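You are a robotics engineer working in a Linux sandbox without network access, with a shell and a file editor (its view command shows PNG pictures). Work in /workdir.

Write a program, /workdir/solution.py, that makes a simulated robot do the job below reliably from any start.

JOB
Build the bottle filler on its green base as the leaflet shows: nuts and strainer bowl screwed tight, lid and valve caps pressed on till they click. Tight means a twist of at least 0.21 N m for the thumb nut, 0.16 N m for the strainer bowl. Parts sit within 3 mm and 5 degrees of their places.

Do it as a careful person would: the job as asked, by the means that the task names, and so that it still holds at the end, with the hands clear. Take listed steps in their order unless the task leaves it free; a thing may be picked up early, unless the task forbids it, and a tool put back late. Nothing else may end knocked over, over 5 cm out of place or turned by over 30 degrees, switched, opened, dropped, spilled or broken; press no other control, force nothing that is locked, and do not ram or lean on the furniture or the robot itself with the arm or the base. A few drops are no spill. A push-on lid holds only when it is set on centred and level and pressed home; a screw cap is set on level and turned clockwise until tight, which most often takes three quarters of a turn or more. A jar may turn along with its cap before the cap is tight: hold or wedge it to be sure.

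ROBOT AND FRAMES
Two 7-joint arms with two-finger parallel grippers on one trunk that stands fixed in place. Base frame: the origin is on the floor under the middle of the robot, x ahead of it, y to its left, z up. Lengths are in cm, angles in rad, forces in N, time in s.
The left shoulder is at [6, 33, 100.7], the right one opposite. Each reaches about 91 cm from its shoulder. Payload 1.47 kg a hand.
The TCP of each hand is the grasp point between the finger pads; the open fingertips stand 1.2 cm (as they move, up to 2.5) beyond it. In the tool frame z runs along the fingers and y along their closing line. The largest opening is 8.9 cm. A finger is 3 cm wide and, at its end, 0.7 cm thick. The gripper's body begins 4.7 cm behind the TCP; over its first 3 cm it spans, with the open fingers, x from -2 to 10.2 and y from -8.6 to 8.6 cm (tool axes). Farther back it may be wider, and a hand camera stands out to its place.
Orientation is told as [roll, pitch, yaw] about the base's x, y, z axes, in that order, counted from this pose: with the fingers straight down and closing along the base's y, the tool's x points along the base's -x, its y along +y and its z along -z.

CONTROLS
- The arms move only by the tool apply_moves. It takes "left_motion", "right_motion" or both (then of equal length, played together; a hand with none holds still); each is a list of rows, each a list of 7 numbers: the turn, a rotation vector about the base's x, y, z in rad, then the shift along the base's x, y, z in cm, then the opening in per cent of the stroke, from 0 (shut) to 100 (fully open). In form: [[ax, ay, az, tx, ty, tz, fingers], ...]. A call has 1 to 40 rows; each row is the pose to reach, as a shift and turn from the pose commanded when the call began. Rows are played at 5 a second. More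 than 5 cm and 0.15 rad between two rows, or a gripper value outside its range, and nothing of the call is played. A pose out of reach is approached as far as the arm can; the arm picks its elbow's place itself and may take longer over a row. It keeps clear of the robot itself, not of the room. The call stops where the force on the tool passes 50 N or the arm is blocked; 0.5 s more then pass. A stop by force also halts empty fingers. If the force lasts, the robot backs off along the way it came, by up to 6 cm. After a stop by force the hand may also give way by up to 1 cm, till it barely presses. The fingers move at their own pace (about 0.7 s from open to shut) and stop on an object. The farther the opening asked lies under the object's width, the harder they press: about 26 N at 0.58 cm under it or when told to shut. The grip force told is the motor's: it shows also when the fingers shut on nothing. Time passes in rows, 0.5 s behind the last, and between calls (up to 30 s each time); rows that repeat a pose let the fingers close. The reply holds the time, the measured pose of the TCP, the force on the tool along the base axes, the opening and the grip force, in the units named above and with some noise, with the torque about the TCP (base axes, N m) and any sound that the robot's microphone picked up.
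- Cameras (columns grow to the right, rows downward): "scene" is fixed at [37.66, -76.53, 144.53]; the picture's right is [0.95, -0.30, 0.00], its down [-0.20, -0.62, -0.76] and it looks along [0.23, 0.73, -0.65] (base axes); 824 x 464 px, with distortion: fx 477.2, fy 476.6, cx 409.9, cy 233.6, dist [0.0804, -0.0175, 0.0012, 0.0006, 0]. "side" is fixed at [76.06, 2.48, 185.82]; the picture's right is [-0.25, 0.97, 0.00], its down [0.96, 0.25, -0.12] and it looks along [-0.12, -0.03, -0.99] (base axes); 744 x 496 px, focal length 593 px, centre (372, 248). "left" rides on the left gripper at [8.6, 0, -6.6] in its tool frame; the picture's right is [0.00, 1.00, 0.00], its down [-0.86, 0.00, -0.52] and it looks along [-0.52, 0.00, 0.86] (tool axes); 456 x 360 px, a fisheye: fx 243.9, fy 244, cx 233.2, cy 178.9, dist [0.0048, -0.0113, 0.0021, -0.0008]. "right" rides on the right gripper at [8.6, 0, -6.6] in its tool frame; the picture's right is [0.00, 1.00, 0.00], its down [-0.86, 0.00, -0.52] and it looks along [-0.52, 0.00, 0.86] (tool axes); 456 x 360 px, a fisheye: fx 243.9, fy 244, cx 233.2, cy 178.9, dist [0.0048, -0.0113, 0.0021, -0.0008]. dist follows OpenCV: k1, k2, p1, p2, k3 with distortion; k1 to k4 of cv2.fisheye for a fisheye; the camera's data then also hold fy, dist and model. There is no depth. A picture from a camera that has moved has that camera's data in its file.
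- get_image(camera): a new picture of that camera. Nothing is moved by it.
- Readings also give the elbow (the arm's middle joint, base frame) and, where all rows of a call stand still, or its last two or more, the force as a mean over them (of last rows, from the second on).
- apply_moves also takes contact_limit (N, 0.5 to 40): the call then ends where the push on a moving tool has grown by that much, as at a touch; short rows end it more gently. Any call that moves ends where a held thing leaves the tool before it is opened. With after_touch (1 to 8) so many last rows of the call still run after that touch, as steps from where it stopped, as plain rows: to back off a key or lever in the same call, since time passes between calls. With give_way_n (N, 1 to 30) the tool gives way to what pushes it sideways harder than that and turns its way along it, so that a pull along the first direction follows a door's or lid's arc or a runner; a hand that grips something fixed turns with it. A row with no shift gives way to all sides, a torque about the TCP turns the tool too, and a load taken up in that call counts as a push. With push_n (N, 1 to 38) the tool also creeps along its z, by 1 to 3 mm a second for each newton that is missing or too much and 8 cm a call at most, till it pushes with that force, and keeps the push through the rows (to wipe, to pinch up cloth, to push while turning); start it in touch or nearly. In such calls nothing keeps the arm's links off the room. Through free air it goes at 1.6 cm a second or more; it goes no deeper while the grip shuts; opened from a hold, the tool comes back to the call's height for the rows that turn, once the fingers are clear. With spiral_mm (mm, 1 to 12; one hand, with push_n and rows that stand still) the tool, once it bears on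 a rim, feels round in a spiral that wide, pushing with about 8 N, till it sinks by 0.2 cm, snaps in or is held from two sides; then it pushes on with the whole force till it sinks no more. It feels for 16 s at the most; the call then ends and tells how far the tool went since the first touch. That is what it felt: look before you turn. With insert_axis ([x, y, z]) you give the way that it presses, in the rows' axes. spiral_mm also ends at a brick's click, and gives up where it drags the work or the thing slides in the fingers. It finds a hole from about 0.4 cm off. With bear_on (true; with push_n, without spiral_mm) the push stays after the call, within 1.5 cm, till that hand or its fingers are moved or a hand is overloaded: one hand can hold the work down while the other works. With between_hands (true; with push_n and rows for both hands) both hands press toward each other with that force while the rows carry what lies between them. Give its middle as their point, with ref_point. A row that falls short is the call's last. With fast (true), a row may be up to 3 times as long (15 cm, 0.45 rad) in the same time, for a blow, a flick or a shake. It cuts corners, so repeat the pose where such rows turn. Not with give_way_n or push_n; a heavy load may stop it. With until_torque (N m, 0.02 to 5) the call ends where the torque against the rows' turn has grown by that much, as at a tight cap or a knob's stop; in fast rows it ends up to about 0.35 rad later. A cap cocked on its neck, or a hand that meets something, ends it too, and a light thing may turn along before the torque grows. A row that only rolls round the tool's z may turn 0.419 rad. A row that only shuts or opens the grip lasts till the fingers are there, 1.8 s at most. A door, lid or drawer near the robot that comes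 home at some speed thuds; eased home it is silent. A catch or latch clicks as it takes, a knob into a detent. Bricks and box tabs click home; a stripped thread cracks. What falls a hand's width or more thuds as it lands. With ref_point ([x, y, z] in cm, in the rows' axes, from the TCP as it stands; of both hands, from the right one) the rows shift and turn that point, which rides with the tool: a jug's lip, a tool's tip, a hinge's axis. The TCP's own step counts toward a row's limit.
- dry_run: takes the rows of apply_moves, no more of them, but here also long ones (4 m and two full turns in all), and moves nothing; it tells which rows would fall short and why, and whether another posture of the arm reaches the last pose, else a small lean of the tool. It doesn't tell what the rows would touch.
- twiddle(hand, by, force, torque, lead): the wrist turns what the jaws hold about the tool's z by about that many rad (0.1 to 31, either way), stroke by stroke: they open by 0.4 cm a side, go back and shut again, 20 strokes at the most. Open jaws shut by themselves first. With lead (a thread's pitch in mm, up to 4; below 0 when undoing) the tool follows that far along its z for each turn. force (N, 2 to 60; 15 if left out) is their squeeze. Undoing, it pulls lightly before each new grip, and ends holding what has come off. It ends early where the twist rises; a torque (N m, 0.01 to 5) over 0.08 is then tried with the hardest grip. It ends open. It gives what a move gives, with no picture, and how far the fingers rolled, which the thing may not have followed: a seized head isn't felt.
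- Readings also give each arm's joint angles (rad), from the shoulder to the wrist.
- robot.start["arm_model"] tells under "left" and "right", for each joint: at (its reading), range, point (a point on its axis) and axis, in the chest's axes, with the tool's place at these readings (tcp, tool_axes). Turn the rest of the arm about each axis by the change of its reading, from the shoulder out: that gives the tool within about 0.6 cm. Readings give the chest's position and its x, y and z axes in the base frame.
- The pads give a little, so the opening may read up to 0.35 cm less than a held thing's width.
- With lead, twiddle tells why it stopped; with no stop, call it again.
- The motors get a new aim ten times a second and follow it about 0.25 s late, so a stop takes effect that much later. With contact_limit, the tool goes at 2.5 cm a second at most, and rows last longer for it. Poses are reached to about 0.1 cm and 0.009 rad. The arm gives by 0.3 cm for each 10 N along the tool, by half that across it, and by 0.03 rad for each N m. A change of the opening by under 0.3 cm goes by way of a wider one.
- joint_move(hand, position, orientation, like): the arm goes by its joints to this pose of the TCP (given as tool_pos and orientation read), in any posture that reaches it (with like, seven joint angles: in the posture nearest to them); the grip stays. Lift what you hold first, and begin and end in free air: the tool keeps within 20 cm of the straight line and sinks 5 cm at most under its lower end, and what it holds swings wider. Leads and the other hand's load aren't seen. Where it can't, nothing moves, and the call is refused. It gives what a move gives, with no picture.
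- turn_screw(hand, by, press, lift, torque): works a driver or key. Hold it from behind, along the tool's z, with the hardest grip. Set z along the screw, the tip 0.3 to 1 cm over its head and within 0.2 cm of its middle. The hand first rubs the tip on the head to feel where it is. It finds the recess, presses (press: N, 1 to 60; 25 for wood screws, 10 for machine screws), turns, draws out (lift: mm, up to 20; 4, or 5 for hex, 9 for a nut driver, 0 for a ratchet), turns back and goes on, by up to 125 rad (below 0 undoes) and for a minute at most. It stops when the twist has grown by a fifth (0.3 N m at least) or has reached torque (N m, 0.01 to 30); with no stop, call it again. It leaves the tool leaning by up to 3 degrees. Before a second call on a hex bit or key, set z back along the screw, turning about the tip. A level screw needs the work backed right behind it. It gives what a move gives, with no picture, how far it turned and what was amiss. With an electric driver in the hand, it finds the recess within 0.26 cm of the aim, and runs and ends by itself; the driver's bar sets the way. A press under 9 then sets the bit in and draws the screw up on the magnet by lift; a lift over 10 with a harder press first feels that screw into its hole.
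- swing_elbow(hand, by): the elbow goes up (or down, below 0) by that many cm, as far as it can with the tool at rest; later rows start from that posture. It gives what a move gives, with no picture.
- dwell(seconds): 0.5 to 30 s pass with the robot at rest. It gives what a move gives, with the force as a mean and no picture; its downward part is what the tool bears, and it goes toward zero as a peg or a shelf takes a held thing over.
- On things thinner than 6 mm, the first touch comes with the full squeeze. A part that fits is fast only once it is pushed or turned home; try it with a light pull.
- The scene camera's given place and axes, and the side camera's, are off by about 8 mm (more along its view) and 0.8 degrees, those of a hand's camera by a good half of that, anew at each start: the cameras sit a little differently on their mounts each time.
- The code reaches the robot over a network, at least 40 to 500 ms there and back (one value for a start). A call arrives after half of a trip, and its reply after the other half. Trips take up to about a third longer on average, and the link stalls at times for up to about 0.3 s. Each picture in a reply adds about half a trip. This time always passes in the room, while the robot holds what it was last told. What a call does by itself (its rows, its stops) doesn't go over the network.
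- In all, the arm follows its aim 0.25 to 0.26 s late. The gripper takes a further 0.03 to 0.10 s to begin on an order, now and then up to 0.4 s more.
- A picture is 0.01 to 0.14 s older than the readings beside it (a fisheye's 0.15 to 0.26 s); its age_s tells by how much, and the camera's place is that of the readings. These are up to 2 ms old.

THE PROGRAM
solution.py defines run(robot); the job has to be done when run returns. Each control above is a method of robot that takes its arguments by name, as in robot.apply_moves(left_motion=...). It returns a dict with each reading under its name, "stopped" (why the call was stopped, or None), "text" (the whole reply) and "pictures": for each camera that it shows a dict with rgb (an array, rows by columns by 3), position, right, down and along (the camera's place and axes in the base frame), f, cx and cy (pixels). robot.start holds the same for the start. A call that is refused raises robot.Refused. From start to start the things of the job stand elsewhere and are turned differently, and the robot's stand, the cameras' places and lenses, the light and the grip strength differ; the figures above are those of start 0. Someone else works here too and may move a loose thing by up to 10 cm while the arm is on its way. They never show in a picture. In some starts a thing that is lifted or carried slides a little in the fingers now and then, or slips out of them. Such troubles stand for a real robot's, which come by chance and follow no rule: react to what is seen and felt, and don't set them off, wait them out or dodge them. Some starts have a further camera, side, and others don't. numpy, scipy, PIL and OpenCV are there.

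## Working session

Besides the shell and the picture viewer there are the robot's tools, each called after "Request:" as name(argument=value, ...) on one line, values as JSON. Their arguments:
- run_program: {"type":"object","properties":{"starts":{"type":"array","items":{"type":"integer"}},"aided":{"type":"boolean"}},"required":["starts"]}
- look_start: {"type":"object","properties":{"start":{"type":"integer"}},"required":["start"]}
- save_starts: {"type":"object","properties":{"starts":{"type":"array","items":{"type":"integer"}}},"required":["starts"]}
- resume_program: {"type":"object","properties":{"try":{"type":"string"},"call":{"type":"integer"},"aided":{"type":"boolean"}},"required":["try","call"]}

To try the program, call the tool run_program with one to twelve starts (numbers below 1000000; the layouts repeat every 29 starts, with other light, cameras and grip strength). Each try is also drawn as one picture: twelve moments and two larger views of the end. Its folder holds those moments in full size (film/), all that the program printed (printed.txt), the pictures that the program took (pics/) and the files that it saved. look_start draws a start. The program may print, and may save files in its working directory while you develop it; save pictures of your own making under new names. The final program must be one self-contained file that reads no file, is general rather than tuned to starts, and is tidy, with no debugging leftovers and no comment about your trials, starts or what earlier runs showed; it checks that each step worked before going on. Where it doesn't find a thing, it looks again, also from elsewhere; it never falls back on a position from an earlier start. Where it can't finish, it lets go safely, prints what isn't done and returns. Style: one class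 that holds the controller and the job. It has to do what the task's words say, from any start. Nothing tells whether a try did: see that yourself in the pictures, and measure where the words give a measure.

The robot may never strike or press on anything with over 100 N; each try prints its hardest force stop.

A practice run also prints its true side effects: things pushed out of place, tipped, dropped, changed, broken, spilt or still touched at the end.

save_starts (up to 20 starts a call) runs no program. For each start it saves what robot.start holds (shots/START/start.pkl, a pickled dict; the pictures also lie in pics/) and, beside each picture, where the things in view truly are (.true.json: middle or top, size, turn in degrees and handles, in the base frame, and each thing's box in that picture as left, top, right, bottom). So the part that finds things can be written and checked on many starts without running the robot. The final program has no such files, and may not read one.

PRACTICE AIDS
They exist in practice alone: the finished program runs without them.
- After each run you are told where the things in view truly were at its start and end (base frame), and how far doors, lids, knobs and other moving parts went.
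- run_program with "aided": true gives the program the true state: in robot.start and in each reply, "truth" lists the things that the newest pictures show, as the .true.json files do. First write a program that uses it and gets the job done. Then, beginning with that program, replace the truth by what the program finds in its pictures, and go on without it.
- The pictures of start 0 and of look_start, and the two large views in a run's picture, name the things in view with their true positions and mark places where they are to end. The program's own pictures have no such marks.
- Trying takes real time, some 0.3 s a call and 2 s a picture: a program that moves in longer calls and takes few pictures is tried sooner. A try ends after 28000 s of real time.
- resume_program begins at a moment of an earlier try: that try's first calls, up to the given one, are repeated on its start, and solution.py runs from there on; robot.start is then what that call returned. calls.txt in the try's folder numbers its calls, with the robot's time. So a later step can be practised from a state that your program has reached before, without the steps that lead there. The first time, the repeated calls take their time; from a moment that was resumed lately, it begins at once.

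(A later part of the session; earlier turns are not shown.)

```bash
cd /workdir; sed -n 290,540p src/d_job.py; cat src/z_dev.py
```

```text
            if seat.tray and not level:
                low_end = thing.pose[:3, 2] * (1, 1, 0)
                goal = shifted(goal, 0.15 * low_end / np.linalg.norm(low_end))
            if not self.rise(hand, seat.depth + 0.8 - height):
                return False
        return False

    def let_go(self, hand, thing, seat):
        """Opens the hand and lifts it clear. Says whether the thing is then seen in its seat."""
        if not thing.missed:
            self.held, thing.trace, thing.sunk = None, None, seat.depth
            thing.pose = shifted(seat.pose, (thing.pose[:3, 3] - seat.pose[:3, 3]) * (0.5, 0.5, 0))
            self.grip(hand, thing.kind.width + SPREAD)
            self.rise(hand, max(3.0, self.headroom(thing, thing.pose, self.aim[hand])))
            self.settle(hand, self.aim[hand])
            thing.pose = shifted(thing.pose, -seat.drop * UP)
            self.measure_placed(self.look(hand), thing, seat)
        self.find_missed()
        off = inverse(seat.pose) @ shifted(thing.pose, seat.drop * UP)
        return np.linalg.norm(off[:3, 3]) < 0.4 and lean_of(off) < 1.6

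    def measure_placed(self, view, thing, seat):
        turning = 0.01 * (thing.kind.turns is not None or lean_of(seat.pose) > 45)
        level = self.fit([view], thing, np.array([0.12, 0.12, 0, 0, 0, turning]))
        free = self.fit([view], thing, np.array([0.2, 0.2, 0.2, 0.02, 0.02, turning]), start=level.pose)
        self.note("placed", thing, level, free, seat.pose)
        if seat.tray and lean_of(free.pose) > 1.6 and free.agree > max(level.agree + 0.15, 0.58):
            thing.pose = free.pose
        elif level.agree > 0.45 and free.agree > 0.58:
            thing.pose = level.pose
        else:
            self.miss(thing)

    def put_away(self, plan):
        """Sets a thing that didn't go into its seat down again, resting as it was taken."""
        thing = plan.thing
        for seat in self.better_seats(thing):
            for yaw in sorted(thing.kind.turns or range(0, 360, 30), key=lambda yaw: min(yaw, 360 - yaw)):
                other = Record(thing=thing, hand=plan.hand, seat=seat, turn=frame(turn=(0, 0, yaw)))
                grasp = other.turn @ inverse(self.held.grip)
                if self.stance_cost(plan.hand, thing, seat.pose, grasp, seat.depth) < np.inf:
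                    if self.put(other):
                        self.let_go(plan.hand, thing, seat)
                    if not self.held:
                        return
                    break
        raise RuntimeError("can't set the " + thing.kind.name + " down")

    def carry_out(self, plan):
        """Moves a thing as planned and fastens it. Says whether it is then seen in its seat."""
        thing, seat = plan.thing, plan.seat
        self.note("plan", plan.hand, thing, thing.pose @ plan.grasp, seat.pose @ plan.turn @ plan.grasp, plan.cost)
        if not (self.pick(plan) and self.put(plan)):
            if self.held:
                self.put_away(plan)
            return False
        self.checkpoint(plan=plan)
        unpressed = new_seat(shifted(seat.pose, UP * (thing.pose[2, 3] - seat.pose[2, 3])), seat.depth)
        home = not seat.snaps or self.press_home(plan)
        return self.let_go(plan.hand, thing, seat if home else unpressed) and home

    def rearrange(self, thing, seat, whim):
        """Moves a thing to a place from where it is easier to take to its seat, or else a loose thing that
        is in the way. Says whether the thing then stands upright there."""
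        def gap(other):
            return distance(other.kind.solids, place(inverse(other.pose) @ thing.pose, thing.kind.skin)).min()

        loose = sorted((other for other in self.things if not other.built and not other.sunk), key=gap)
        for other in [thing] + [other for other in loose if other is not thing and gap(other) < 5]:
            known = {}
            for stop in self.better_seats(other):
                plan = self.plan(other, stop, whim, known)
                if plan and (other is not thing or self.leads_on(thing, stop, seat)):
                    return self.carry_out(plan) and other is thing and lean_of(thing.pose) < 45
        raise RuntimeError("can't get hold of the " + thing.kind.name)

    def install(self, sort, seat):
        """Takes a loose thing of this sort and builds it in. Once one is chosen, it stays with that one."""
        self.find_missed()
        loose, whim = self.all_of(sort, built=False), 0.0
        for _ in range(12):
            known = {}
            plans = [self.plan(thing, seat, whim, known) for thing in loose if lean_of(thing.pose) < 45]
            plan = min(filter(None, plans), key=lambda plan: plan.cost, default=None)
            if plan and self.carry_out(plan) and (not seat.screw or self.screw_tight(plan.thing, seat, *seat.screw)):
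                plan.thing.built = True
                return
            loose = [plan.thing if plan else min(loose, key=lambda thing: thing.pose[0, 3])]
            whim = 0.0 if not plan and self.rearrange(loose[0], seat, whim) else min(whim + 0.5, 2.0)
            self.find_missed()
        raise RuntimeError("can't fit the " + sort.name)

    # ---------------------------------------------------------------- fastening

    def twiddle(self, hand, by, pitch, **options):
        """Turns what is between the jaws along its thread. Says how far, and whether the twist stopped it."""
        text = self.call("twiddle", hand=hand, by=by, force=20, lead=10 * pitch * np.sign(by), **options)["text"]
        self.lose_aim(hand)
        self.note("twiddle", self.measured(hand), self.reading[hand + "_grip_width"])
        rolled = re.search(r"rolled: *(-?[\d.]+)", text)
        return abs(float(rolled.group(1))) if rolled else 0.0, "rose to the torque" in text

    def screw_tight(self, thing, seat, torque, pitch, thread):
        """Turns a part down from the start of its thread, with the hand that reaches it from straight above.
        Says whether it went all the way and then took the torque twice running. If not, it is undone again."""
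        sort, travel, stops = thing.kind, 0.0, 0
        start = frame(thing.pose[:3, 3], (0, 0, 180)) @ top_grasp(sort.width, sort.hold_above, 0)
        hand = max(HANDS, key=lambda hand: self.spare_reach(hand, start))
        above = self.within_reach(hand, shifted(start, UP * self.headroom(thing, thing.pose, start)), 0.5)
        self.take_over(hand, sort.width + SPREAD)
        if not (self.travel(hand, above) and self.lower(hand, start, 8, 0.5)):
            return False
        while stops < 2 and travel < 1.8 * thread:
            self.settle(hand, tool_frame(start[:3, 3] - UP * min(thread, travel), tool_angles(self.aim[hand])[0]))
            rolled, stopped = self.twiddle(hand, 14, pitch, torque=torque)
            stops = (stops if rolled < 1.5 else 0) + stopped
            travel += pitch * max(rolled, 0.0 if stopped else 4.0) / (2 * np.pi)
        tight = stops == 2 and travel > 0.75 * thread
        if not tight:
            self.twiddle(hand, -min(31.0, 2 * np.pi * travel / pitch + 3), pitch)
            self.grip(hand, sort.width + SPREAD)
        self.settle(hand, tool_frame(self.aim[hand][:3, 3], 180))
        sunk = thread * tight
        return self.let_go(hand, thing, new_seat(shifted(seat.pose, -sunk * UP), seat.depth + sunk)) and tight

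    def press_home(self, plan):
        """Presses the held part down; if the grip is too weak for that, with the fingertips on its top.
        Says whether it was heard to snap on."""
        hand, thing, sort = plan.hand, plan.thing, plan.thing.kind
        for force in (12, 20):
            if self.held and not self.snapped:
                self.lower(hand, shifted(self.aim[hand], -0.7 * UP), force, 0.1)
                self.note("pressed", thing, self.reading[hand + "_wrist_force"], self.reading[hand + "_finger_force"])
        if self.held and not self.snapped:
            self.held = None
            yaw, tilt, _ = tool_angles(self.aim[hand])
            top = sort.solids[0, 2] + sort.solids[0, 5]
            over = frame(plan.seat.pose[:3, 3], (0, 0, yaw)) @ top_grasp(0.4 * sort.width, top + 1.0, tilt)
            self.grip(hand, sort.width + SPREAD)
            if self.settle(hand, over):
                self.grip(hand, 0.4 * sort.width)
                self.lower(hand, shifted(over, -2.0 * UP), 25, 0.1)
                self.note("fingertips", self.measured(hand), over, self.reading[hand + "_wrist_force"])
                self.settle(hand, over)
        return self.snapped

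    # ---------------------------------------------------------------- the job

    def built_at(self, sort, y):
        """The built thing of this sort that is nearest to this place along the base."""
        at = place(self.base.pose, (0, y, 0))
        return min(self.all_of(sort, built=True), key=lambda thing: np.linalg.norm(thing.pose[:2, 3] - at[:2]))

    def toward_plan(self, pose, y):
        """The pose drawn a little toward its place on the base, so that the play of the parts doesn't add up."""
        return shifted(pose, (place(self.base.pose, (0, y, 0)) - pose[:3, 3]) * (0.35, 0.35, 0))

    def add(self, sort, holder, y, offset, z, depth, **options):
        """Builds a part in at this place along the base: at an offset and a height on its holder."""
        self.install(sort, new_seat(self.toward_plan(self.built_at(holder, y).pose @ frame((0, offset, z)), y),
                                    depth, **options))

    def fetch_nuts(self):
        """Brings the nuts to the front while the way over the base is still open."""
        for nut in sorted(self.all_of(NUT), key=lambda nut: -nut.pose[1, 3]):
            for attempt in range(10):
                self.find_missed()
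                if self.rearrange(nut, None, 0.3 * attempt):
                    break

    def add_manifold(self):
        left, right = (place(self.toward_plan(self.built_at(COLUMN, y).pose, y), (0, 0, 13)) for y in SOCKETS)
        yaw = np.degrees(np.arctan2(right[0] - left[0], left[1] - right[1]))
        self.install(MANIFOLD, new_seat(frame((left + right) / 2, (0, 0, yaw)), 4.0))

    def steps(self):
        """The job in the leaflet's order: what is to be done, and how."""
        middle = STATIONS[1]
        yield "survey", self.survey
        yield "drip pan", partial(self.add, PAN, BASE, middle, middle, PLATE, 0.55, slack=0.3, tray=True)
        yield "bottle nest", partial(self.add, NEST, PAN, middle, 0, 0.4, 1.4, tray=True)
        for y in STATIONS:
            yield "bottle", partial(self.add, BOTTLE, NEST, y, y - middle, 0.4, 2.4)
        yield "fetching the nuts", self.fetch_nuts
        for y in SOCKETS:
            yield "column", partial(self.add, COLUMN, BASE, y, y, PLATE, 3.2)
        yield "manifold", self.add_manifold
        for y in SOCKETS:
            yield "thumb nut", partial(self.add, NUT, COLUMN, y, 0, 16.31, 0.69, slack=0.44, screw=(0.3, 0.125, 0.76))
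        yield "strainer bowl", partial(self.add, BOWL, MANIFOLD, INLET, INLET, 3.15, 0.65, slack=0.35,
                                       screw=(0.24, 0.2, 0.6))
        yield "strainer", partial(self.add, STRAINER, BOWL, INLET, 0, 3.3, 2.6, slack=0.8, drop=1.35)
        yield "lid", partial(self.add, LID, BOWL, INLET, 0, 5.1, 0.9, slack=0.55, snaps=True)
        for y in STATIONS[::-1]:
            yield "spout", partial(self.add, SPOUT, MANIFOLD, y, y, 2.55 - 6.0, 6.0)
        for y in STATIONS[::-1]:
            yield "valve cap", partial(self.add, CAP, SPOUT, y, 0, 7.4, 1.2, slack=0.6, snaps=True)
        yield "last look", self.inspect

    def inspect(self):
        """Looks the finished filler over from the front. Parts that other parts hide were checked as they went in."""
        targets = place(self.base.pose, [(0, 6, 12), (0, -6, 12)])
        views = [self.look_at(hand, target, 180, 28.0, 55) for hand, target in zip(HANDS, targets)]
        views = [view for view in views if view]
        for thing in self.things:
            if thing.kind.width:
                result = self.fit(views, thing, np.array([0.1, 0.1, 0.1, 0, 0, 0]))
                self.note("inspected", thing, result)
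                if result.count > 40 and result.agree < 0.4:
                    raise RuntimeError(f"the {thing.kind.name} doesn't show in its place")

    def withdraw(self):
        """Sets down what is still held, and takes the hands clear."""
        if self.held:
            hand, thing = self.held.hand, self.held.thing
            self.lower(hand, shifted(self.aim[hand], UP * (self.bench - 0.5 - thing.pose[2, 3])), 4)
            self.held = None
            self.grip(hand, thing.kind.width + SPREAD)
        for hand in HANDS:
            self.park(hand)

    def work(self):
        """Does the job. Where it can't finish, it lets go safely and prints what isn't done."""
        steps = list(self.steps())
        try:
            for _, step in steps[self.done:]:
                step()
                self.done += 1
                self.checkpoint()
            print("Done: the bottle filler is built.")
        except Exception as trouble:
            self.note("Trace", __import__("traceback").format_exc()[-500:])
            print(f"Not done ({trouble}):", ", ".join(name for name, _ in steps[self.done:]))
        try:
            self.withdraw()
        except Exception as trouble:
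            print(f"Not done ({trouble}): taking the hands clear")


def run(robot):
    BottleFiller(robot).work()


# ---- development only
import pickle, base64, time as _time, warnings; warnings.simplefilter("ignore")
np.set_printoptions(suppress=True, precision=2, linewidth=220)
SHORT = []
QUIET = {"candidate", "view"}
def _show(x):
    if isinstance(x, Record):
        if hasattr(x, "kind"): return "%s %s%s" % (x.kind.name, _show(x.pose), _true(x))
        return "[%s agree %.2f n %d%s]" % (_show(x.pose), x.agree, x.count, " col %.2f shown %.2f" % (x.colour, x.shown) if hasattr(x, "colour") else "")
    if isinstance(x, np.ndarray) and x.shape == (4, 4):
        if x[2, 2] < -0.3: return "%s ytr %s" % (x[:3, 3], np.round(tool_angles(x), 1))
        return "%s rpy %s" % (x[:3, 3], np.round(Rotation.from_matrix(x[:3, :3]).as_euler("xyz", degrees=True), 1))
    if isinstance(x, float): return "%.2f" % x
    return str(x)
TRUTH = {"now": [], "all": {}}
NAMES = {'sample bottle': 'bottle', 'filler column': 'column', 'filling spout': 'spout'}
def _true(x):
    c = place(x.pose, (0, 0, x.kind.height / 2))
    ts = [t for t in TRUTH["now"] if NAMES.get(t["name"], t["name"]) == x.kind.name]
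    if not ts: return ""
    t = min(ts, key=lambda t: np.linalg.norm(c - t["centre"]))
    d = t["centre"] - c
    return " {T%s y%.0f t%s}" % (d, t["yaw"] + 90, t.get("tilt")) if np.linalg.norm(d) < 12 else ""
def print(*a):
    import builtins
    with open("log.txt", "a") as f: builtins.print(*a, file=f)
    if str(a[0]).startswith(("The", "Trace", "cpu", "Not", "Done")) and not (SHORT and str(a[-1]).startswith("slipped")): builtins.print(*a)
if "geo" in globals(): del print
def _note(self, *a):
    if a[0] not in QUIET: print("#%d" % getattr(self.robot, "n", 0), "%.0fs" % (self.reading or {}).get("time_s", 0), *[_show(x) for x in a])
BottleFiller.note = _note
KINDS = {k.name: k for k in (BASE, LEAFLET, RACK, PAN, NEST, BOTTLE, COLUMN, MANIFOLD, NUT, BOWL, STRAINER, LID, SPOUT, CAP)}
class Spy:
    def __init__(s, r, n=0): s.r = r; s.n = n; s.start = s.last = r.start; s.Refused = r.Refused
    def __getattr__(s, name):
        f = getattr(s.r, name)
        def g(**k):
            s.n += 1
            out = f(**k)
            if name == "get_image" and out.get("truth") is not None:
                t = out["truth"]; TRUTH["now"] = t["things"] if isinstance(t, dict) else t
                with open("truth.pkl", "ab") as ff: pickle.dump((s.n, TRUTH["now"]), ff)
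            if name == "get_image":
                h = k["camera"]
                with open("views.pkl", "ab") as ff: pickle.dump((s.n, [s.last[h + x] for x in ("_tool_pos", "_orientation", "_grip_width")]), ff)
            else:
                s.last = out
                with open("arms.pkl", "ab") as ff: pickle.dump((s.n, {k: v for k, v in out.items() if k not in ("pictures", "truth")}), ff)
                extra = [l for l in out["text"].split("\n") if not l.startswith(("left", "right", "chest", "time_s"))]
                if extra: print("#%d   > %s" % (s.n, " | ".join(extra)))
            return out
        return g
class _P(pickle.Pickler):
    def persistent_id(s, o):
        if isinstance(o, Record) and hasattr(o, "hold_above"): return o.name
        if isinstance(o, BottleFiller): return "self"
        if type(o).__name__ == "method": return "method " + o.__name__
class _U(pickle.Unpickler):
    def persistent_load(s, n): return getattr(s.j, n[7:]) if n.startswith("method ") else KINDS[n]
def _checkpoint(self, **extra):
    d = {k: v for k, v in self.__dict__.items() if k not in ("robot", "reading", "views")}
    d["dev"] = extra
    if hasattr(self.robot, "n"):
        try:
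            with open("state_%04d.pkl" % self.robot.n, "wb") as f: _P(f).dump(d)
        except Exception as e: print("Trace checkpoint", e)
BottleFiller.checkpoint = _checkpoint
def _upto(self, n):
    for _, step in list(self.steps())[self.done:n]:
        step(); self.done += 1; self.checkpoint()
BottleFiller.upto = _upto
_carry = BottleFiller.carry
def _dropping(self, hand, pose):
    thing = self.held.thing
    todo = getattr(self, "drop", {}).get(thing.kind.name)
    if todo and not getattr(thing, "dropped", False):
        share = todo.pop(0); thing.dropped = True
        if share is not None:
            path = self.route(hand, self.aim[hand], pose @ inverse(self.held.grip), self.held)
            k = max(1, int(share * len(path)))
            if k > 3: self.play(hand, path[:k - 3])
            part = path[max(0, k - 3):k + 3]
            rows = [[*step_to(self.aim[hand], p).tolist(), 100 * (self.opening[hand] if i < len(part) - 3 else self.held.width + 0.25) / STROKE] for i, p in enumerate(part)]
            self.call("apply_moves", **{hand + "_motion": rows})
            self.note("DROPPED", thing, share, part[-2] @ self.held.grip if self.held else "")
            thing.fell = place(thing.pose, thing.kind.middle)
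            if self.held: self.lose_held()
            self.checkpoint()
            return False
    return _carry(self, hand, pose)
BottleFiller.carry = _dropping
def _chaos(self, n, **drop):
    if drop: self.drop = {k.replace("_", " "): list(v) for k, v in drop.items()}
    for name, step in list(self.steps())[self.done:n]:
        try: step()
        except Exception as e:
            import traceback; print("Trace %d " % self.robot.n + name + " " + (repr(e) if isinstance(e, RuntimeError) else traceback.format_exc()[-400:]))
            self.checkpoint()
            if isinstance(e, ValueError): break
            if self.held: self.withdraw()
            self.things = [t for t in self.things if not t.missed]
        self.done += 1; self.checkpoint()
BottleFiller.chaos = _chaos
def _havoc(self, p):
    rnd = np.random.default_rng(int(1000 * self.measured("left")[0, 3]))
    drop = {k: [rnd.uniform(0.05, 0.98) if rnd.random() < p else None for _ in range(3)] for k in KINDS}
    SHORT.append(1); self.short = 4; self.chaos(22, **drop)
BottleFiller.havoc = _havoc
_look_for, _look_round, _screw = BottleFiller.look_for, BottleFiller.look_round, BottleFiller.fetch_nuts
def _lf(self, thing):
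    self.rounds = 0; _look_for(self, thing)
    if hasattr(thing, "fell"): print("The fall", self.robot.n, thing.kind.name, thing.__dict__.pop("fell").round(0), place(thing.pose, thing.kind.middle).round(0), "lean %.0f" % lean_of(thing.pose))
def _lr(self, *a):
    self.rounds = getattr(self, "rounds", 0) + 1
    if self.rounds > getattr(self, "short", 99): raise RuntimeError("short search " + str([t.fell.round(0) for t in self.things if hasattr(t, "fell")]))
    return _look_round(self, *a)
def _fn(self):
    _screw(self)
    for t in self.all_of(NUT): t.dropped = False
    if hasattr(self, "short"): self.drop["thumb nut"] = list(self.random.uniform(0.05, 0.98, 2))
BottleFiller.look_for, BottleFiller.look_round, BottleFiller.fetch_nuts = _lf, _lr, _fn
def restore(robot, blob):
    import io
    j = BottleFiller.__new__(BottleFiller)
    u = _U(io.BytesIO(blob)); u.j = j; j.__dict__.update(u.load()); j.robot = robot; j.reading = robot.start
    return j
RESUME = None
FRESH = "j.work()"
def run(robot):
    if RESUME:
        j = restore(Spy(robot, RESUME[0]), base64.b64decode(RESUME[1]))
        code = RESUME[2]
    else:
        j = BottleFiller(Spy(robot)); code = FRESH
    try:
        exec(code, dict(globals(), j=j))
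    except Exception:
        import traceback; print("Trace " + traceback.format_exc()[-600:]); j.checkpoint()
    print("cpu", _time.process_time(), "sim", j.reading["time_s"], "calls", j.robot.n)
```

```bash
cd /workdir; cp -r src /tmp/src_v12; cat cases.py; cat k2.py; cat dev.py; cat ed.py; cat final.py; cat mc.py
```

```text
"""cases.py RUNGLOB [regex]: the finder on the saved searches"""
from dev import *
import re
from multiprocessing import Pool
def listing(globs,pat='.'):
    out=[]
    for g in globs.split(','):
      for d in sorted(glob.glob('/workdir/runs/'+g)):
        for l in open(d+'/log.txt'):
            m=re.match(r'#(\d+) \S+ CASE ([a-z ]+) \[.* (\d)$',l)
            if m and re.search(pat,d[-11:]+' '+m.group(1)+' '+m.group(2)): out.append((d,int(m.group(1)),m.group(2),int(m.group(3))))
    return out
def desc(sort,p):
    z=p[:3,2]; return '%s head %.0f lean %.0f'%(place(p,(0,0,sort.height/2)).round(1),np.degrees(np.arctan2(z[1],z[0])),lean_of(p))
def load(d,n,name,k):
    j=state(d,n); j.held=None; sort=KINDS[name]
    V=[v for v in sorted(stream(d+'/views.pkl')) if v<=n][-k:]
    c=[t for t in j.all_of(sort) if t.missed]
    if not c:
        c=[t for t in j.all_of(sort) if not t.built and hasattr(t,'dropped')][-1:] or [new_thing(sort,np.eye(4))]
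        if all(c[0] is not t for t in j.things): j.things.append(c[0])
        c[0].missed=Record(near=None,seats=[new_seat(c[0].pose,c[0].sunk)])
    thing=c[0]
    try: T=stream(d+'/truth.pkl')
    except Exception: T={}
    tr=[t for v in V for t in T.get(v,[]) if NAMES.get(t['name'],t['name'])==name]
    tr={tuple(x['centre']):x.get('tilt',0) for x in tr if all(np.linalg.norm(place(t.pose,(0,0,sort.height/2))-x['centre'])>0.8 for t in j.all_of(sort) if not t.missed)}
    return j,thing,[P(j,d,v) for v in V],tr
def one(c):
    try: j,thing,views,tr=load(*c)
    except Exception as e: return '%s %d ERR %r'%(c[0][-11:],c[1],e)
    j.note=lambda *a:None; t0=time.process_time(); sort=thing.kind; j.results=[]
    at=np.mean([place(j.eye(v),(0,-4,27))[:2] for v in views],0); f=j.best_find(views,thing,at); pose=f.pose if f else None; seat=bool(f and f.sunk)
    e=min([(np.linalg.norm(place(pose,(0,0,sort.height/2))-k),abs(lean_of(pose)-v)) for k,v in tr.items()],default=None) if pose is not None else None
    verdict='ok' if e and e[0]<.5 and e[1]<8 else 'none' if pose is None and not tr else 'MISS' if pose is None else 'WRONG' if tr else 'UNK'
    r=j.results[0] if j.results else None
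    return '%-5s %s %d %s %s %s | %s %.0fs'%(verdict+('!' if f and f.sure else ''),c[0][-11:],c[1],c[2],'seat' if seat else r and 'W%.1f w%.2f a%.2f n%d s%.2f'%(r.weight,r.worth,r.agree,r.count,r.score),desc(sort,pose) if pose is not None else r and desc(sort,r.pose),tr if verdict!='ok' and len(tr)<3 else '',time.process_time()-t0)
if __name__=='__main__':
    C=listing(*sys.argv[1:])
    with Pool(2) as p:
        for l in p.imap(one,C): print(l,flush=True)
from cases import *
def two(c):
    j,thing,views,tr=load(*c); j.note=lambda *a:None
    j.find_anyhow(views,thing)
    return '\n'.join([str((c[0][-11:],c[1:],tr))]+['  W%.1f w%.2f a%.2f n%d s%.2f '%(r.weight,r.worth,r.agree,r.count,r.score)+desc(thing.kind,r.pose) for r in j.results[:8]])
if __name__=='__main__':
    with Pool(2) as p:
        for l in p.imap(two,listing(*sys.argv[1:])): print(l,flush=True)
import glob,time,sys,json,pickle
import geo
exec(''.join(open(f).read() for f in sorted(glob.glob('/workdir/src/[a-z]_*.py'))))
np.set_printoptions(suppress=True,precision=2,linewidth=200)
def mk(s=0):
    return BottleFiller(Record(start=geo.start(s),Refused=RuntimeError))
MOUNT0=np.array([[0,-.8556,-.5177,8.6],[1,0,0,0],[0,-.5177,.8556,-6.6],[0,0,0,1.]]); MOUNT0[:3,:3]=Rotation.from_matrix(MOUNT0[:3,:3]).as_matrix()
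def F(j,f,opening=8.9):
    """a view from a picture file alone"""
    pic=geo.load(f); return j.make_view('left' if 'left' in f else 'right',pic,j.camera_pose(pic)@inverse(MOUNT0),opening)
def stream(f):
    out={}
    with open(f,'rb') as f:
        while True:
            try: n,t=pickle.load(f); out[n]=t
            except EOFError: return out
def overlay(j,v,things,s=2,crop=None,gain=1.4,label=''):
    im=cv2.resize(np.clip(v.lens['rgb'][:,:,::-1]*float(gain),0,255).astype(np.uint8),None,fx=s,fy=s,interpolation=cv2.INTER_CUBIC)
    for t in things:
        e=j.visible_edges(v,t,t.pose)
        for u in j.project(v,place(t.pose,e[:,:3])): cv2.circle(im,tuple(np.round(((u+.5)*s-.5)*16).astype(int).tolist()),13,(0,255,0) if t.kind.colour in('red','orange') else (255,0,255),-1,cv2.LINE_AA,4)
    if crop:
        u=((j.project(v,place(things[0].pose,things[0].kind.solids[0,:3]))+.5)*s)
        im=cv2.getRectSubPix(im,(crop,crop),(float(u[0]),float(u[1])))
    cv2.putText(im,label,(3,12),0,.45,(0,255,255),1)
    return im
def sheet(ims,out='v/a.png',cols=2):
    ims=list(ims)
    while len(ims)%cols: ims.append(ims[0]*0)
    cv2.imwrite(out,np.vstack([np.hstack(ims[i:i+cols]) for i in range(0,len(ims),cols)]))
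import io
def rundir(run,s=None): return sorted(glob.glob(f'/workdir/runs/{run:03d}_'+('*' if s is None else f'start{s}')))[0]
def state(d,call=None):
    fs=sorted(glob.glob(d+'/state_*.pkl'))
    f=[f for f in fs if call is None or int(f[-8:-4])<=call]
    f=f[-1] if f else fs[0]
    j=restore(Record(start=None,Refused=RuntimeError),open(f,'rb').read())
    for t in j.things:
        t.kind=KINDS[t.kind.name]
    if hasattr(j,'mount_error'): j.mount={h:MOUNT0@j.mount_error[h] for h in HANDS}; j.snapped=False
    return j
def picfile(d,call):
    calls=[int(l.split()[0]) for l in open(d+'/calls.txt') if 'get_image' in l]
    fs=[f for f in sorted(glob.glob(d+'/pics/*.png'),key=lambda f:int(f.split('/')[-1].split('_')[0])) if '/000_' not in f]
    return fs[calls.index(call)-(len(calls)-len(fs))]
def P(j,d,call,opening=8.9):
    import os
    f=picfile(d,call)
    if not os.path.exists(d+'/views.pkl'): return F(j,f,opening)
    p,o,w=stream(d+'/views.pkl')[call]
    return j.make_view('left' if 'left' in f else 'right',geo.load(f),tool_frame(p,*np.degrees(o)[::-1]),w)
def sub(p,a,b,n=1):
    p='/workdir/src/'+p.replace('.py','')+'.py'; s=open(p).read(); assert s.count(a)>=1,(p,a); assert n is None or s.count(a)==n,(p,a,s.count(a)); open(p,'w').write(s.replace(a,b))
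def between(p,a,b,new):
    p='/workdir/src/'+p.replace('.py','')+'.py'; s=open(p).read(); i=s.index(a); k=s.index(b,i) if b else len(s); open(p,'w').write(s[:i]+new+s[k:])
"""final.py -> solution.py without the development aids"""
import glob,re,ast
s=''.join(open(f).read() for f in sorted(glob.glob('/workdir/src/[a-y]_*.py')))
out=[l for l in s.split('\n') if not re.match(r'\s*(self\.(note|checkpoint)\(|self\.results = )',l)]
s='\n'.join(out)
ast.parse(s); open('/workdir/solution.py','w').write(s)
for i,l in enumerate(out):
    if len(l)>120: print(i+1,len(l),l.strip()[:70])
print(len(out),'lines')
"""Monte Carlo of the re-grasp planner: mc.py first count [kind]"""
from mock import *
from multiprocessing import Pool
import contextlib
STEP={'drip pan':[1],'bottle nest':[2],'bottle':[3,4,5],'thumb nut':[6,6,10,11],'column':[7,8],'manifold':[9],'strainer bowl':[12],'strainer':[13],'lid':[14],'spout':[15,16,17],'valve cap':[18,19,20]}
class M2(Mock):
    def note(s,*a):
        if a[0]=='plan': s.moves.append('%s %s(%.0f>%.0f) %s>%s'%(a[1][0],a[2].kind.name[-3:],lean_of(a[2].pose),lean_of(s.seat.pose),tool_angles(a[3]).round(0).astype(int),tool_angles(a[4]).round(0).astype(int)))
    def carry_out(s,plan):
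        s.seat=plan.seat; s.note('plan',plan.hand,plan.thing,plan.thing.pose@plan.grasp,plan.seat.pose@plan.turn@plan.grasp)
        t=plan.thing; above=way_out(t.pose@plan.grasp)*max(3,s.headroom(t,t.pose,t.pose@plan.grasp)); s.opening[plan.hand]=round(t.kind.width+SPREAD,2)
        if BottleFiller.route(s,plan.hand,s.rest_pose(plan.hand),s.within_reach(plan.hand,shifted(t.pose@plan.grasp,above),.5),None) is None: s.moves.append('NOROUTE'); return False
        t.pose=plan.seat.pose@plan.turn; t.sunk=plan.seat.depth
        if t.kind is LID and lean_of(t.pose)<60: t.pose=frame((*t.pose[:2,3],s.bench)) if not plan.seat.depth else t.pose
        return True
    def route(s,*a,**k): return BottleFiller.route(s,*a,**k)
def one(seed,name=None,show=False):
    rnd=np.random.default_rng(seed)
    name=name or rnd.choice([k for k,v in STEP.items() for _ in v]); sort=KINDS[name]; step=int(rnd.choice(STEP[name]))
    d=rundir(24,int(rnd.choice([30,31,33,34,37])))
    for f in sorted(glob.glob(d+'/state_*.pkl')):
        j=state(d,int(f[-8:-4]))
        if j.done==step: break
    j.__class__=M2; j.moves=[]; j.held=None; j.robot=Fake(j); j.reading=j.robot.reply(); j.random=rnd
    loose=j.all_of(sort,built=False); t=loose[rnd.integers(len(loose))]
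    leans=[l for l in sort.leans if l!=50]
    if sort.solids[0,4]>5: leans=[0]
    lean=rnd.choice(leans+leans[1:2]*2) if sort not in(SPOUT,COLUMN) else leans[1]
    def gap(p): return j.gaps(p,sort.solids,sort.skin,t)[1:].min(initial=9)
    while True:
        u=rnd.random(); c=(1-u)*t.pose[:2,3]+u*np.array([68,0]); c=c+rnd.normal(size=2)*6
        p=frame((*c,j.bench),(0,0,rnd.uniform(0,360) if sort.solids[0,4]<5 else rnd.normal()*15))@resting(sort,lean)
        if rnd.random()<.12: p=shifted(p,UP*1.03)
        g=gap(p)
        if g>0.02 and 52<c[0]<84 and abs(c[1])<52 and (p[2,3]-resting(sort,lean)[2,3]<j.bench+.5 or (g<.06 and abs(c[0]-69.5)<4)): break
    if rnd.random()<.4 and lean:
        v=rnd.normal(size=3)*(1,1,0); v*=.1/np.linalg.norm(v)
        for _ in range(120):
            q=shifted(p,v)
            if gap(q)<0.01 or q[0,3]<53 or abs(q[1,3])>50: break
            p=q
    t.pose,t.sunk=p,0.; head='%d %s step %d %s lean %.0f head %.0f gap %.1f'%(seed,name,step,place(p,sort.middle).round(1),lean,np.degrees(np.arctan2(p[1,2],p[0,2])),gap(p))
    if show: return j,t,head
    t0=time.process_time(); out='OK'
    for o in loose:
        if o is not t: o.built=step!=6
    try: list(j.steps())[step][1]()
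    except Exception as e:
        out='FAIL '+repr(e)
        if not isinstance(e,RuntimeError):
            import traceback; out+=traceback.format_exc()
    return out,head,j.moves,time.process_time()-t0
if __name__=='__main__':
    a,n=int(sys.argv[1]),int(sys.argv[2]); name=sys.argv[3] if len(sys.argv)>3 else None
    with Pool(2) as p: R=p.starmap(one,[(s,name) for s in range(a,a+n)],1)
    for out,head,m,t in R:
        if out!='OK' or len(m)>4 or n<13: print(out,head,'cpu %.0f'%t,len(m),' | '.join(m[:4]))
    print('ok',sum(r[0]=='OK' for r in R),'of',n,'moves',np.bincount([len(r[2]) for r in R]),'cpu',np.percentile([r[3] for r in R],[50,90,100]))
```

```bash
cd /workdir; ls; ls runs 2>/dev/null | tail -40; cat falls.py; cat /tmp/v1.py; df -h . | tail -1
```

```text
agree.py
arms.py
b1.py
b2.py
b3.py
b4.py
b5.py
b6.py
ba.py
build.py
c1.py
cases.py
dev.py
e1.py
ed.py
el.py
el2.py
ev.py
f1.py
falls.py
final.py
geo.py
k1.py
k2.py
k3.py
lib0.py
mc.py
mock.py
mont.py
pics
prof.py
pv.py
q.py
runs
rz.py
sc.sh
scatter.py
sh.py
shots
sl.py
solution.py
src
start0
t1.py
t10.py
t2.py
t3.py
t4.py
t5.py
t6.py
t7.py
t8.py
t9.py
tn.py
u1.py
u2.py
v
w1.py
w2.py
w3.py
w4.py
w5.py
w6.py
w7.py
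w8.py
x1.py
027_start46
028_start47
028_start48
028_start49
028_start50
028_start51
028_start52
029_start47
030_start53
030_start54
031_start55
031_start56
031_start57
031_start58
031_start59
031_start60
032_start61
032_start62
033_start63
033_start64
033_start65
033_start66
034_start67
034_start68
034_start69
034_start70
034_start71
034_start72
034_start73
034_start74
034_start75
034_start76
034_start77
034_start78
035_start73
036_start79
036_start80
036_start81
036_start82
036_start83
import glob,re,numpy as np,sys
for f in sorted(glob.glob('runs/'+(sys.argv[1] if len(sys.argv)>1 else '0[23]')+'*/log.txt')):
    pend={}
    for l in open(f):
        m=re.match(r'#(\d+) \S+ (slipped|found) ([a-z ]+) \[([^\]]*)\] (rpy|ytr) \[([^\]]*)\]',l)
        if not m: continue
        p=np.array(m.group(4).split(),float); a=np.array(m.group(6).split(),float)
        if m.group(2)=='slipped':
            if m.group(3) in pend: print(m.group(3),f[5:16],pend[m.group(3)].round(0),'LOST')
            pend[m.group(3)]=p
        elif m.group(3) in pend:
            q=pend.pop(m.group(3)); lean=np.degrees(np.arccos(np.cos(np.radians(a[0]))*np.cos(np.radians(a[1])))) if m.group(5)=='rpy' else 180-abs(a[1])
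            print(m.group(3),f[5:8]+f[14:16],'(%.0f %.0f) h%.0f d(%.0f %.0f) l%.0f'%(q[0],q[1],q[2]-74,*(p-q)[:2],lean))
    for k,v in pend.items(): print(k,f[5:8]+f[14:16],(v-(0,0,74)).round(0),'LOST')
import sys; sys.path.insert(0,'/workdir')
from cases import *
ims=[]
for c in listing(*sys.argv[1:]):
    j,thing,views,tr=load(*c)
    for v in views:
        im=overlay(j,v,[],s=1,label=str(c[1])); im2=im.copy(); im[cv2.morphologyEx(v.colours[thing.kind.colour].astype(np.uint8),cv2.MORPH_GRADIENT,np.ones((2,2)))>0]=(0,255,0); ims.append(im)
sheet(ims,cols=4)
/dev/vda        252G  2.9G   79G   4% /
```

```bash
cd /workdir; export OMP_NUM_THREADS=1 OPENBLAS_NUM_THREADS=1; time python3 cases.py '036_start*' 2>&1 | cut -c1-200
```

```text
ok!   036_start79 133 bottle W8.2 w0.86 a0.79 n622 s0.81 [66.2 24.6 75.5] head 71 lean 90 |  5s
ok    036_start79 247 bottle W7.7 w0.92 a0.85 n524 s0.59 [82.2 31.3 75.5] head -58 lean 90 |  6s
ok!   036_start79 268 bottle W9.1 w0.92 a0.85 n594 s0.75 [82.2 31.3 75.5] head -59 lean 90 |  6s
ok!   036_start79 317 bottle W10.5 w0.93 a0.86 n622 s0.95 [64.9 39.  75.5] head 88 lean 90 |  4s
ok!   036_start79 403 thumb nut W9.1 w1.02 a0.95 n356 s0.99 [65.9 25.  74.8] head 0 lean 0 |  7s
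ok!   036_start79 533 manifold W11.9 w0.95 a0.88 n1070 s0.49 [61.4  1.2 75.9] head 0 lean 0 |  8s
ok!   036_start79 597 thumb nut W9.0 w0.92 a0.85 n476 s0.99 [67.9 23.8 74.8] head 97 lean 180 |  6s
ok    036_start79 722 thumb nut W7.2 w0.90 a0.83 n413 s0.84 [ 53.9 -36.9  75.5] head -176 lean 90 |  9s
ok!   036_start79 739 thumb nut W6.2 w0.77 a0.70 n447 s1.10 [ 53.8 -37.   75.5] head -176 lean 90 |  5s
UNK   036_start79 931 lid seat [69.5  8.8 97.4] head 0 lean 0 | {} 3s
none  036_start79 943 lid None None | {} 2s
none  036_start79 946 lid None None | {} 1s
none  036_start79 968 lid None None | {} 2s
MISS  036_start79 998 spout W0.9 w0.62 a0.55 n332 s0.52 [ 76.  -32.7  81.6] head 0 lean 0 | {(74.8, -32.8, 82.5): 36} 4s
MISS  036_start79 1017 spout W0.6 w0.60 a0.92 n181 s0.64 [ 74.6 -32.8  82.6] head 4 lean 37 | {(74.8, -32.8, 82.5): 36} 4s
MISS  036_start79 1032 spout W-0.0 w0.13 a0.71 n59 s0.73 [ 75.4 -32.8  81.9] head 175 lean 143 | {(74.8, -32.8, 82.5): 36} 4s
MISS  036_start79 1045 spout W-0.0 w0.51 a0.71 n69 s0.64 [ 79.4 -38.1  76.4] head -52 lean 132 | {(74.8, -32.8, 82.5): 36} 3s
ok!   036_start79 1103 spout seat [69.6 -8.  88.8] head 0 lean 0 |  0s
none  036_start79 1151 valve cap None None | {} 3s
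none  036_start79 1157 valve cap None None | {} 2s
none  036_start79 1177 valve cap None None | {} 2s
none  036_start79 1197 valve cap None None | {} 3s
ok!   036_start80 81 drip pan W11.1 w0.93 a0.86 n680 s0.98 [59.7 34.  74.9] head 0 lean 0 |  5s
MISS  036_start81 107 bottle nest W-9.3 w0.28 a0.48 n827 s0.25 [70.5 -0.7 78.3] head -4 lean 52 | {(69.6, -0.8, 77.6): 6} 7s
MISS  036_start81 122 bottle nest W-3.2 w0.38 a0.67 n281 s0.32 [52.5 -9.3 79.9] head -179 lean 52 | {(69.6, -0.8, 77.6): 6} 8s
MISS  036_start81 135 bottle nest W-8.6 w0.28 a0.52 n844 s0.40 [70.6  0.1 78.4] head -6 lean 41 | {(69.6, -0.8, 77.6): 6} 7s
MISS  036_start81 154 bottle nest W-0.0 w-3.37 a0.83 n18 s0.51 [79.4 66.6 75. ] head 103 lean 7 | {(69.6, -0.8, 77.6): 6} 5s
ok!   036_start82 109 bottle nest W12.5 w0.90 a0.83 n902 s1.01 [66.6 34.2 75.4] head 0 lean 0 |  7s
ok!   036_start82 195 bottle W6.8 w0.83 a0.76 n592 s0.71 [65.1 22.5 75.5] head 166 lean 90 |  4s
ok!   036_start82 434 manifold W9.0 w0.81 a0.81 n1080 s0.75 [62.5  2.6 76. ] head -177 lean 2 |  7s
MISS  036_start82 495 thumb nut W-0.0 w0.39 a0.61 n77 s0.41 [63.5 16.6 74.4] head 1 lean 29 | {(57.3, 31.3, 74.8): 180} 7s
ok    036_start82 514 thumb nut W3.2 w0.94 a0.87 n152 s0.56 [57.3 31.3 74.9] head -99 lean 180 |  7s
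ok!   036_start82 536 thumb nut W7.4 w0.92 a0.85 n441 s0.71 [57.3 31.2 74.9] head -94 lean 180 |  6s
WRONG 036_start82 671 thumb nut W3.7 w0.74 a0.74 n345 s0.81 [ 62.9 -14.4  75.1] head -110 lean 16 | {(62.9, -14.4, 75.2): 33} 8s
WRONG 036_start82 687 thumb nut W3.8 w0.69 a0.69 n322 s1.14 [ 62.9 -14.4  75.2] head -96 lean 14 | {(62.9, -14.4, 75.2): 33} 7s
ok!   036_start82 715 valve cap W6.8 w0.85 a0.79 n400 s0.96 [ 64.  -28.4  75.5] head -76 lean 90 |  7s
WRONG 036_start83 86 drip pan W5.6 w0.71 a0.64 n680 s0.96 [70.1 -1.9 76.5] head 0 lean 0 | {(70.1, -1.9, 76.5): 180} 6s
WRONG 036_start83 101 drip pan W4.7 w0.67 a0.60 n680 s0.94 [70.1 -1.9 76.5] head 0 lean 0 | {(70.1, -1.9, 76.5): 180} 7s
real	1m46.891s
user	3m11.005s
sys	0m10.973s
```

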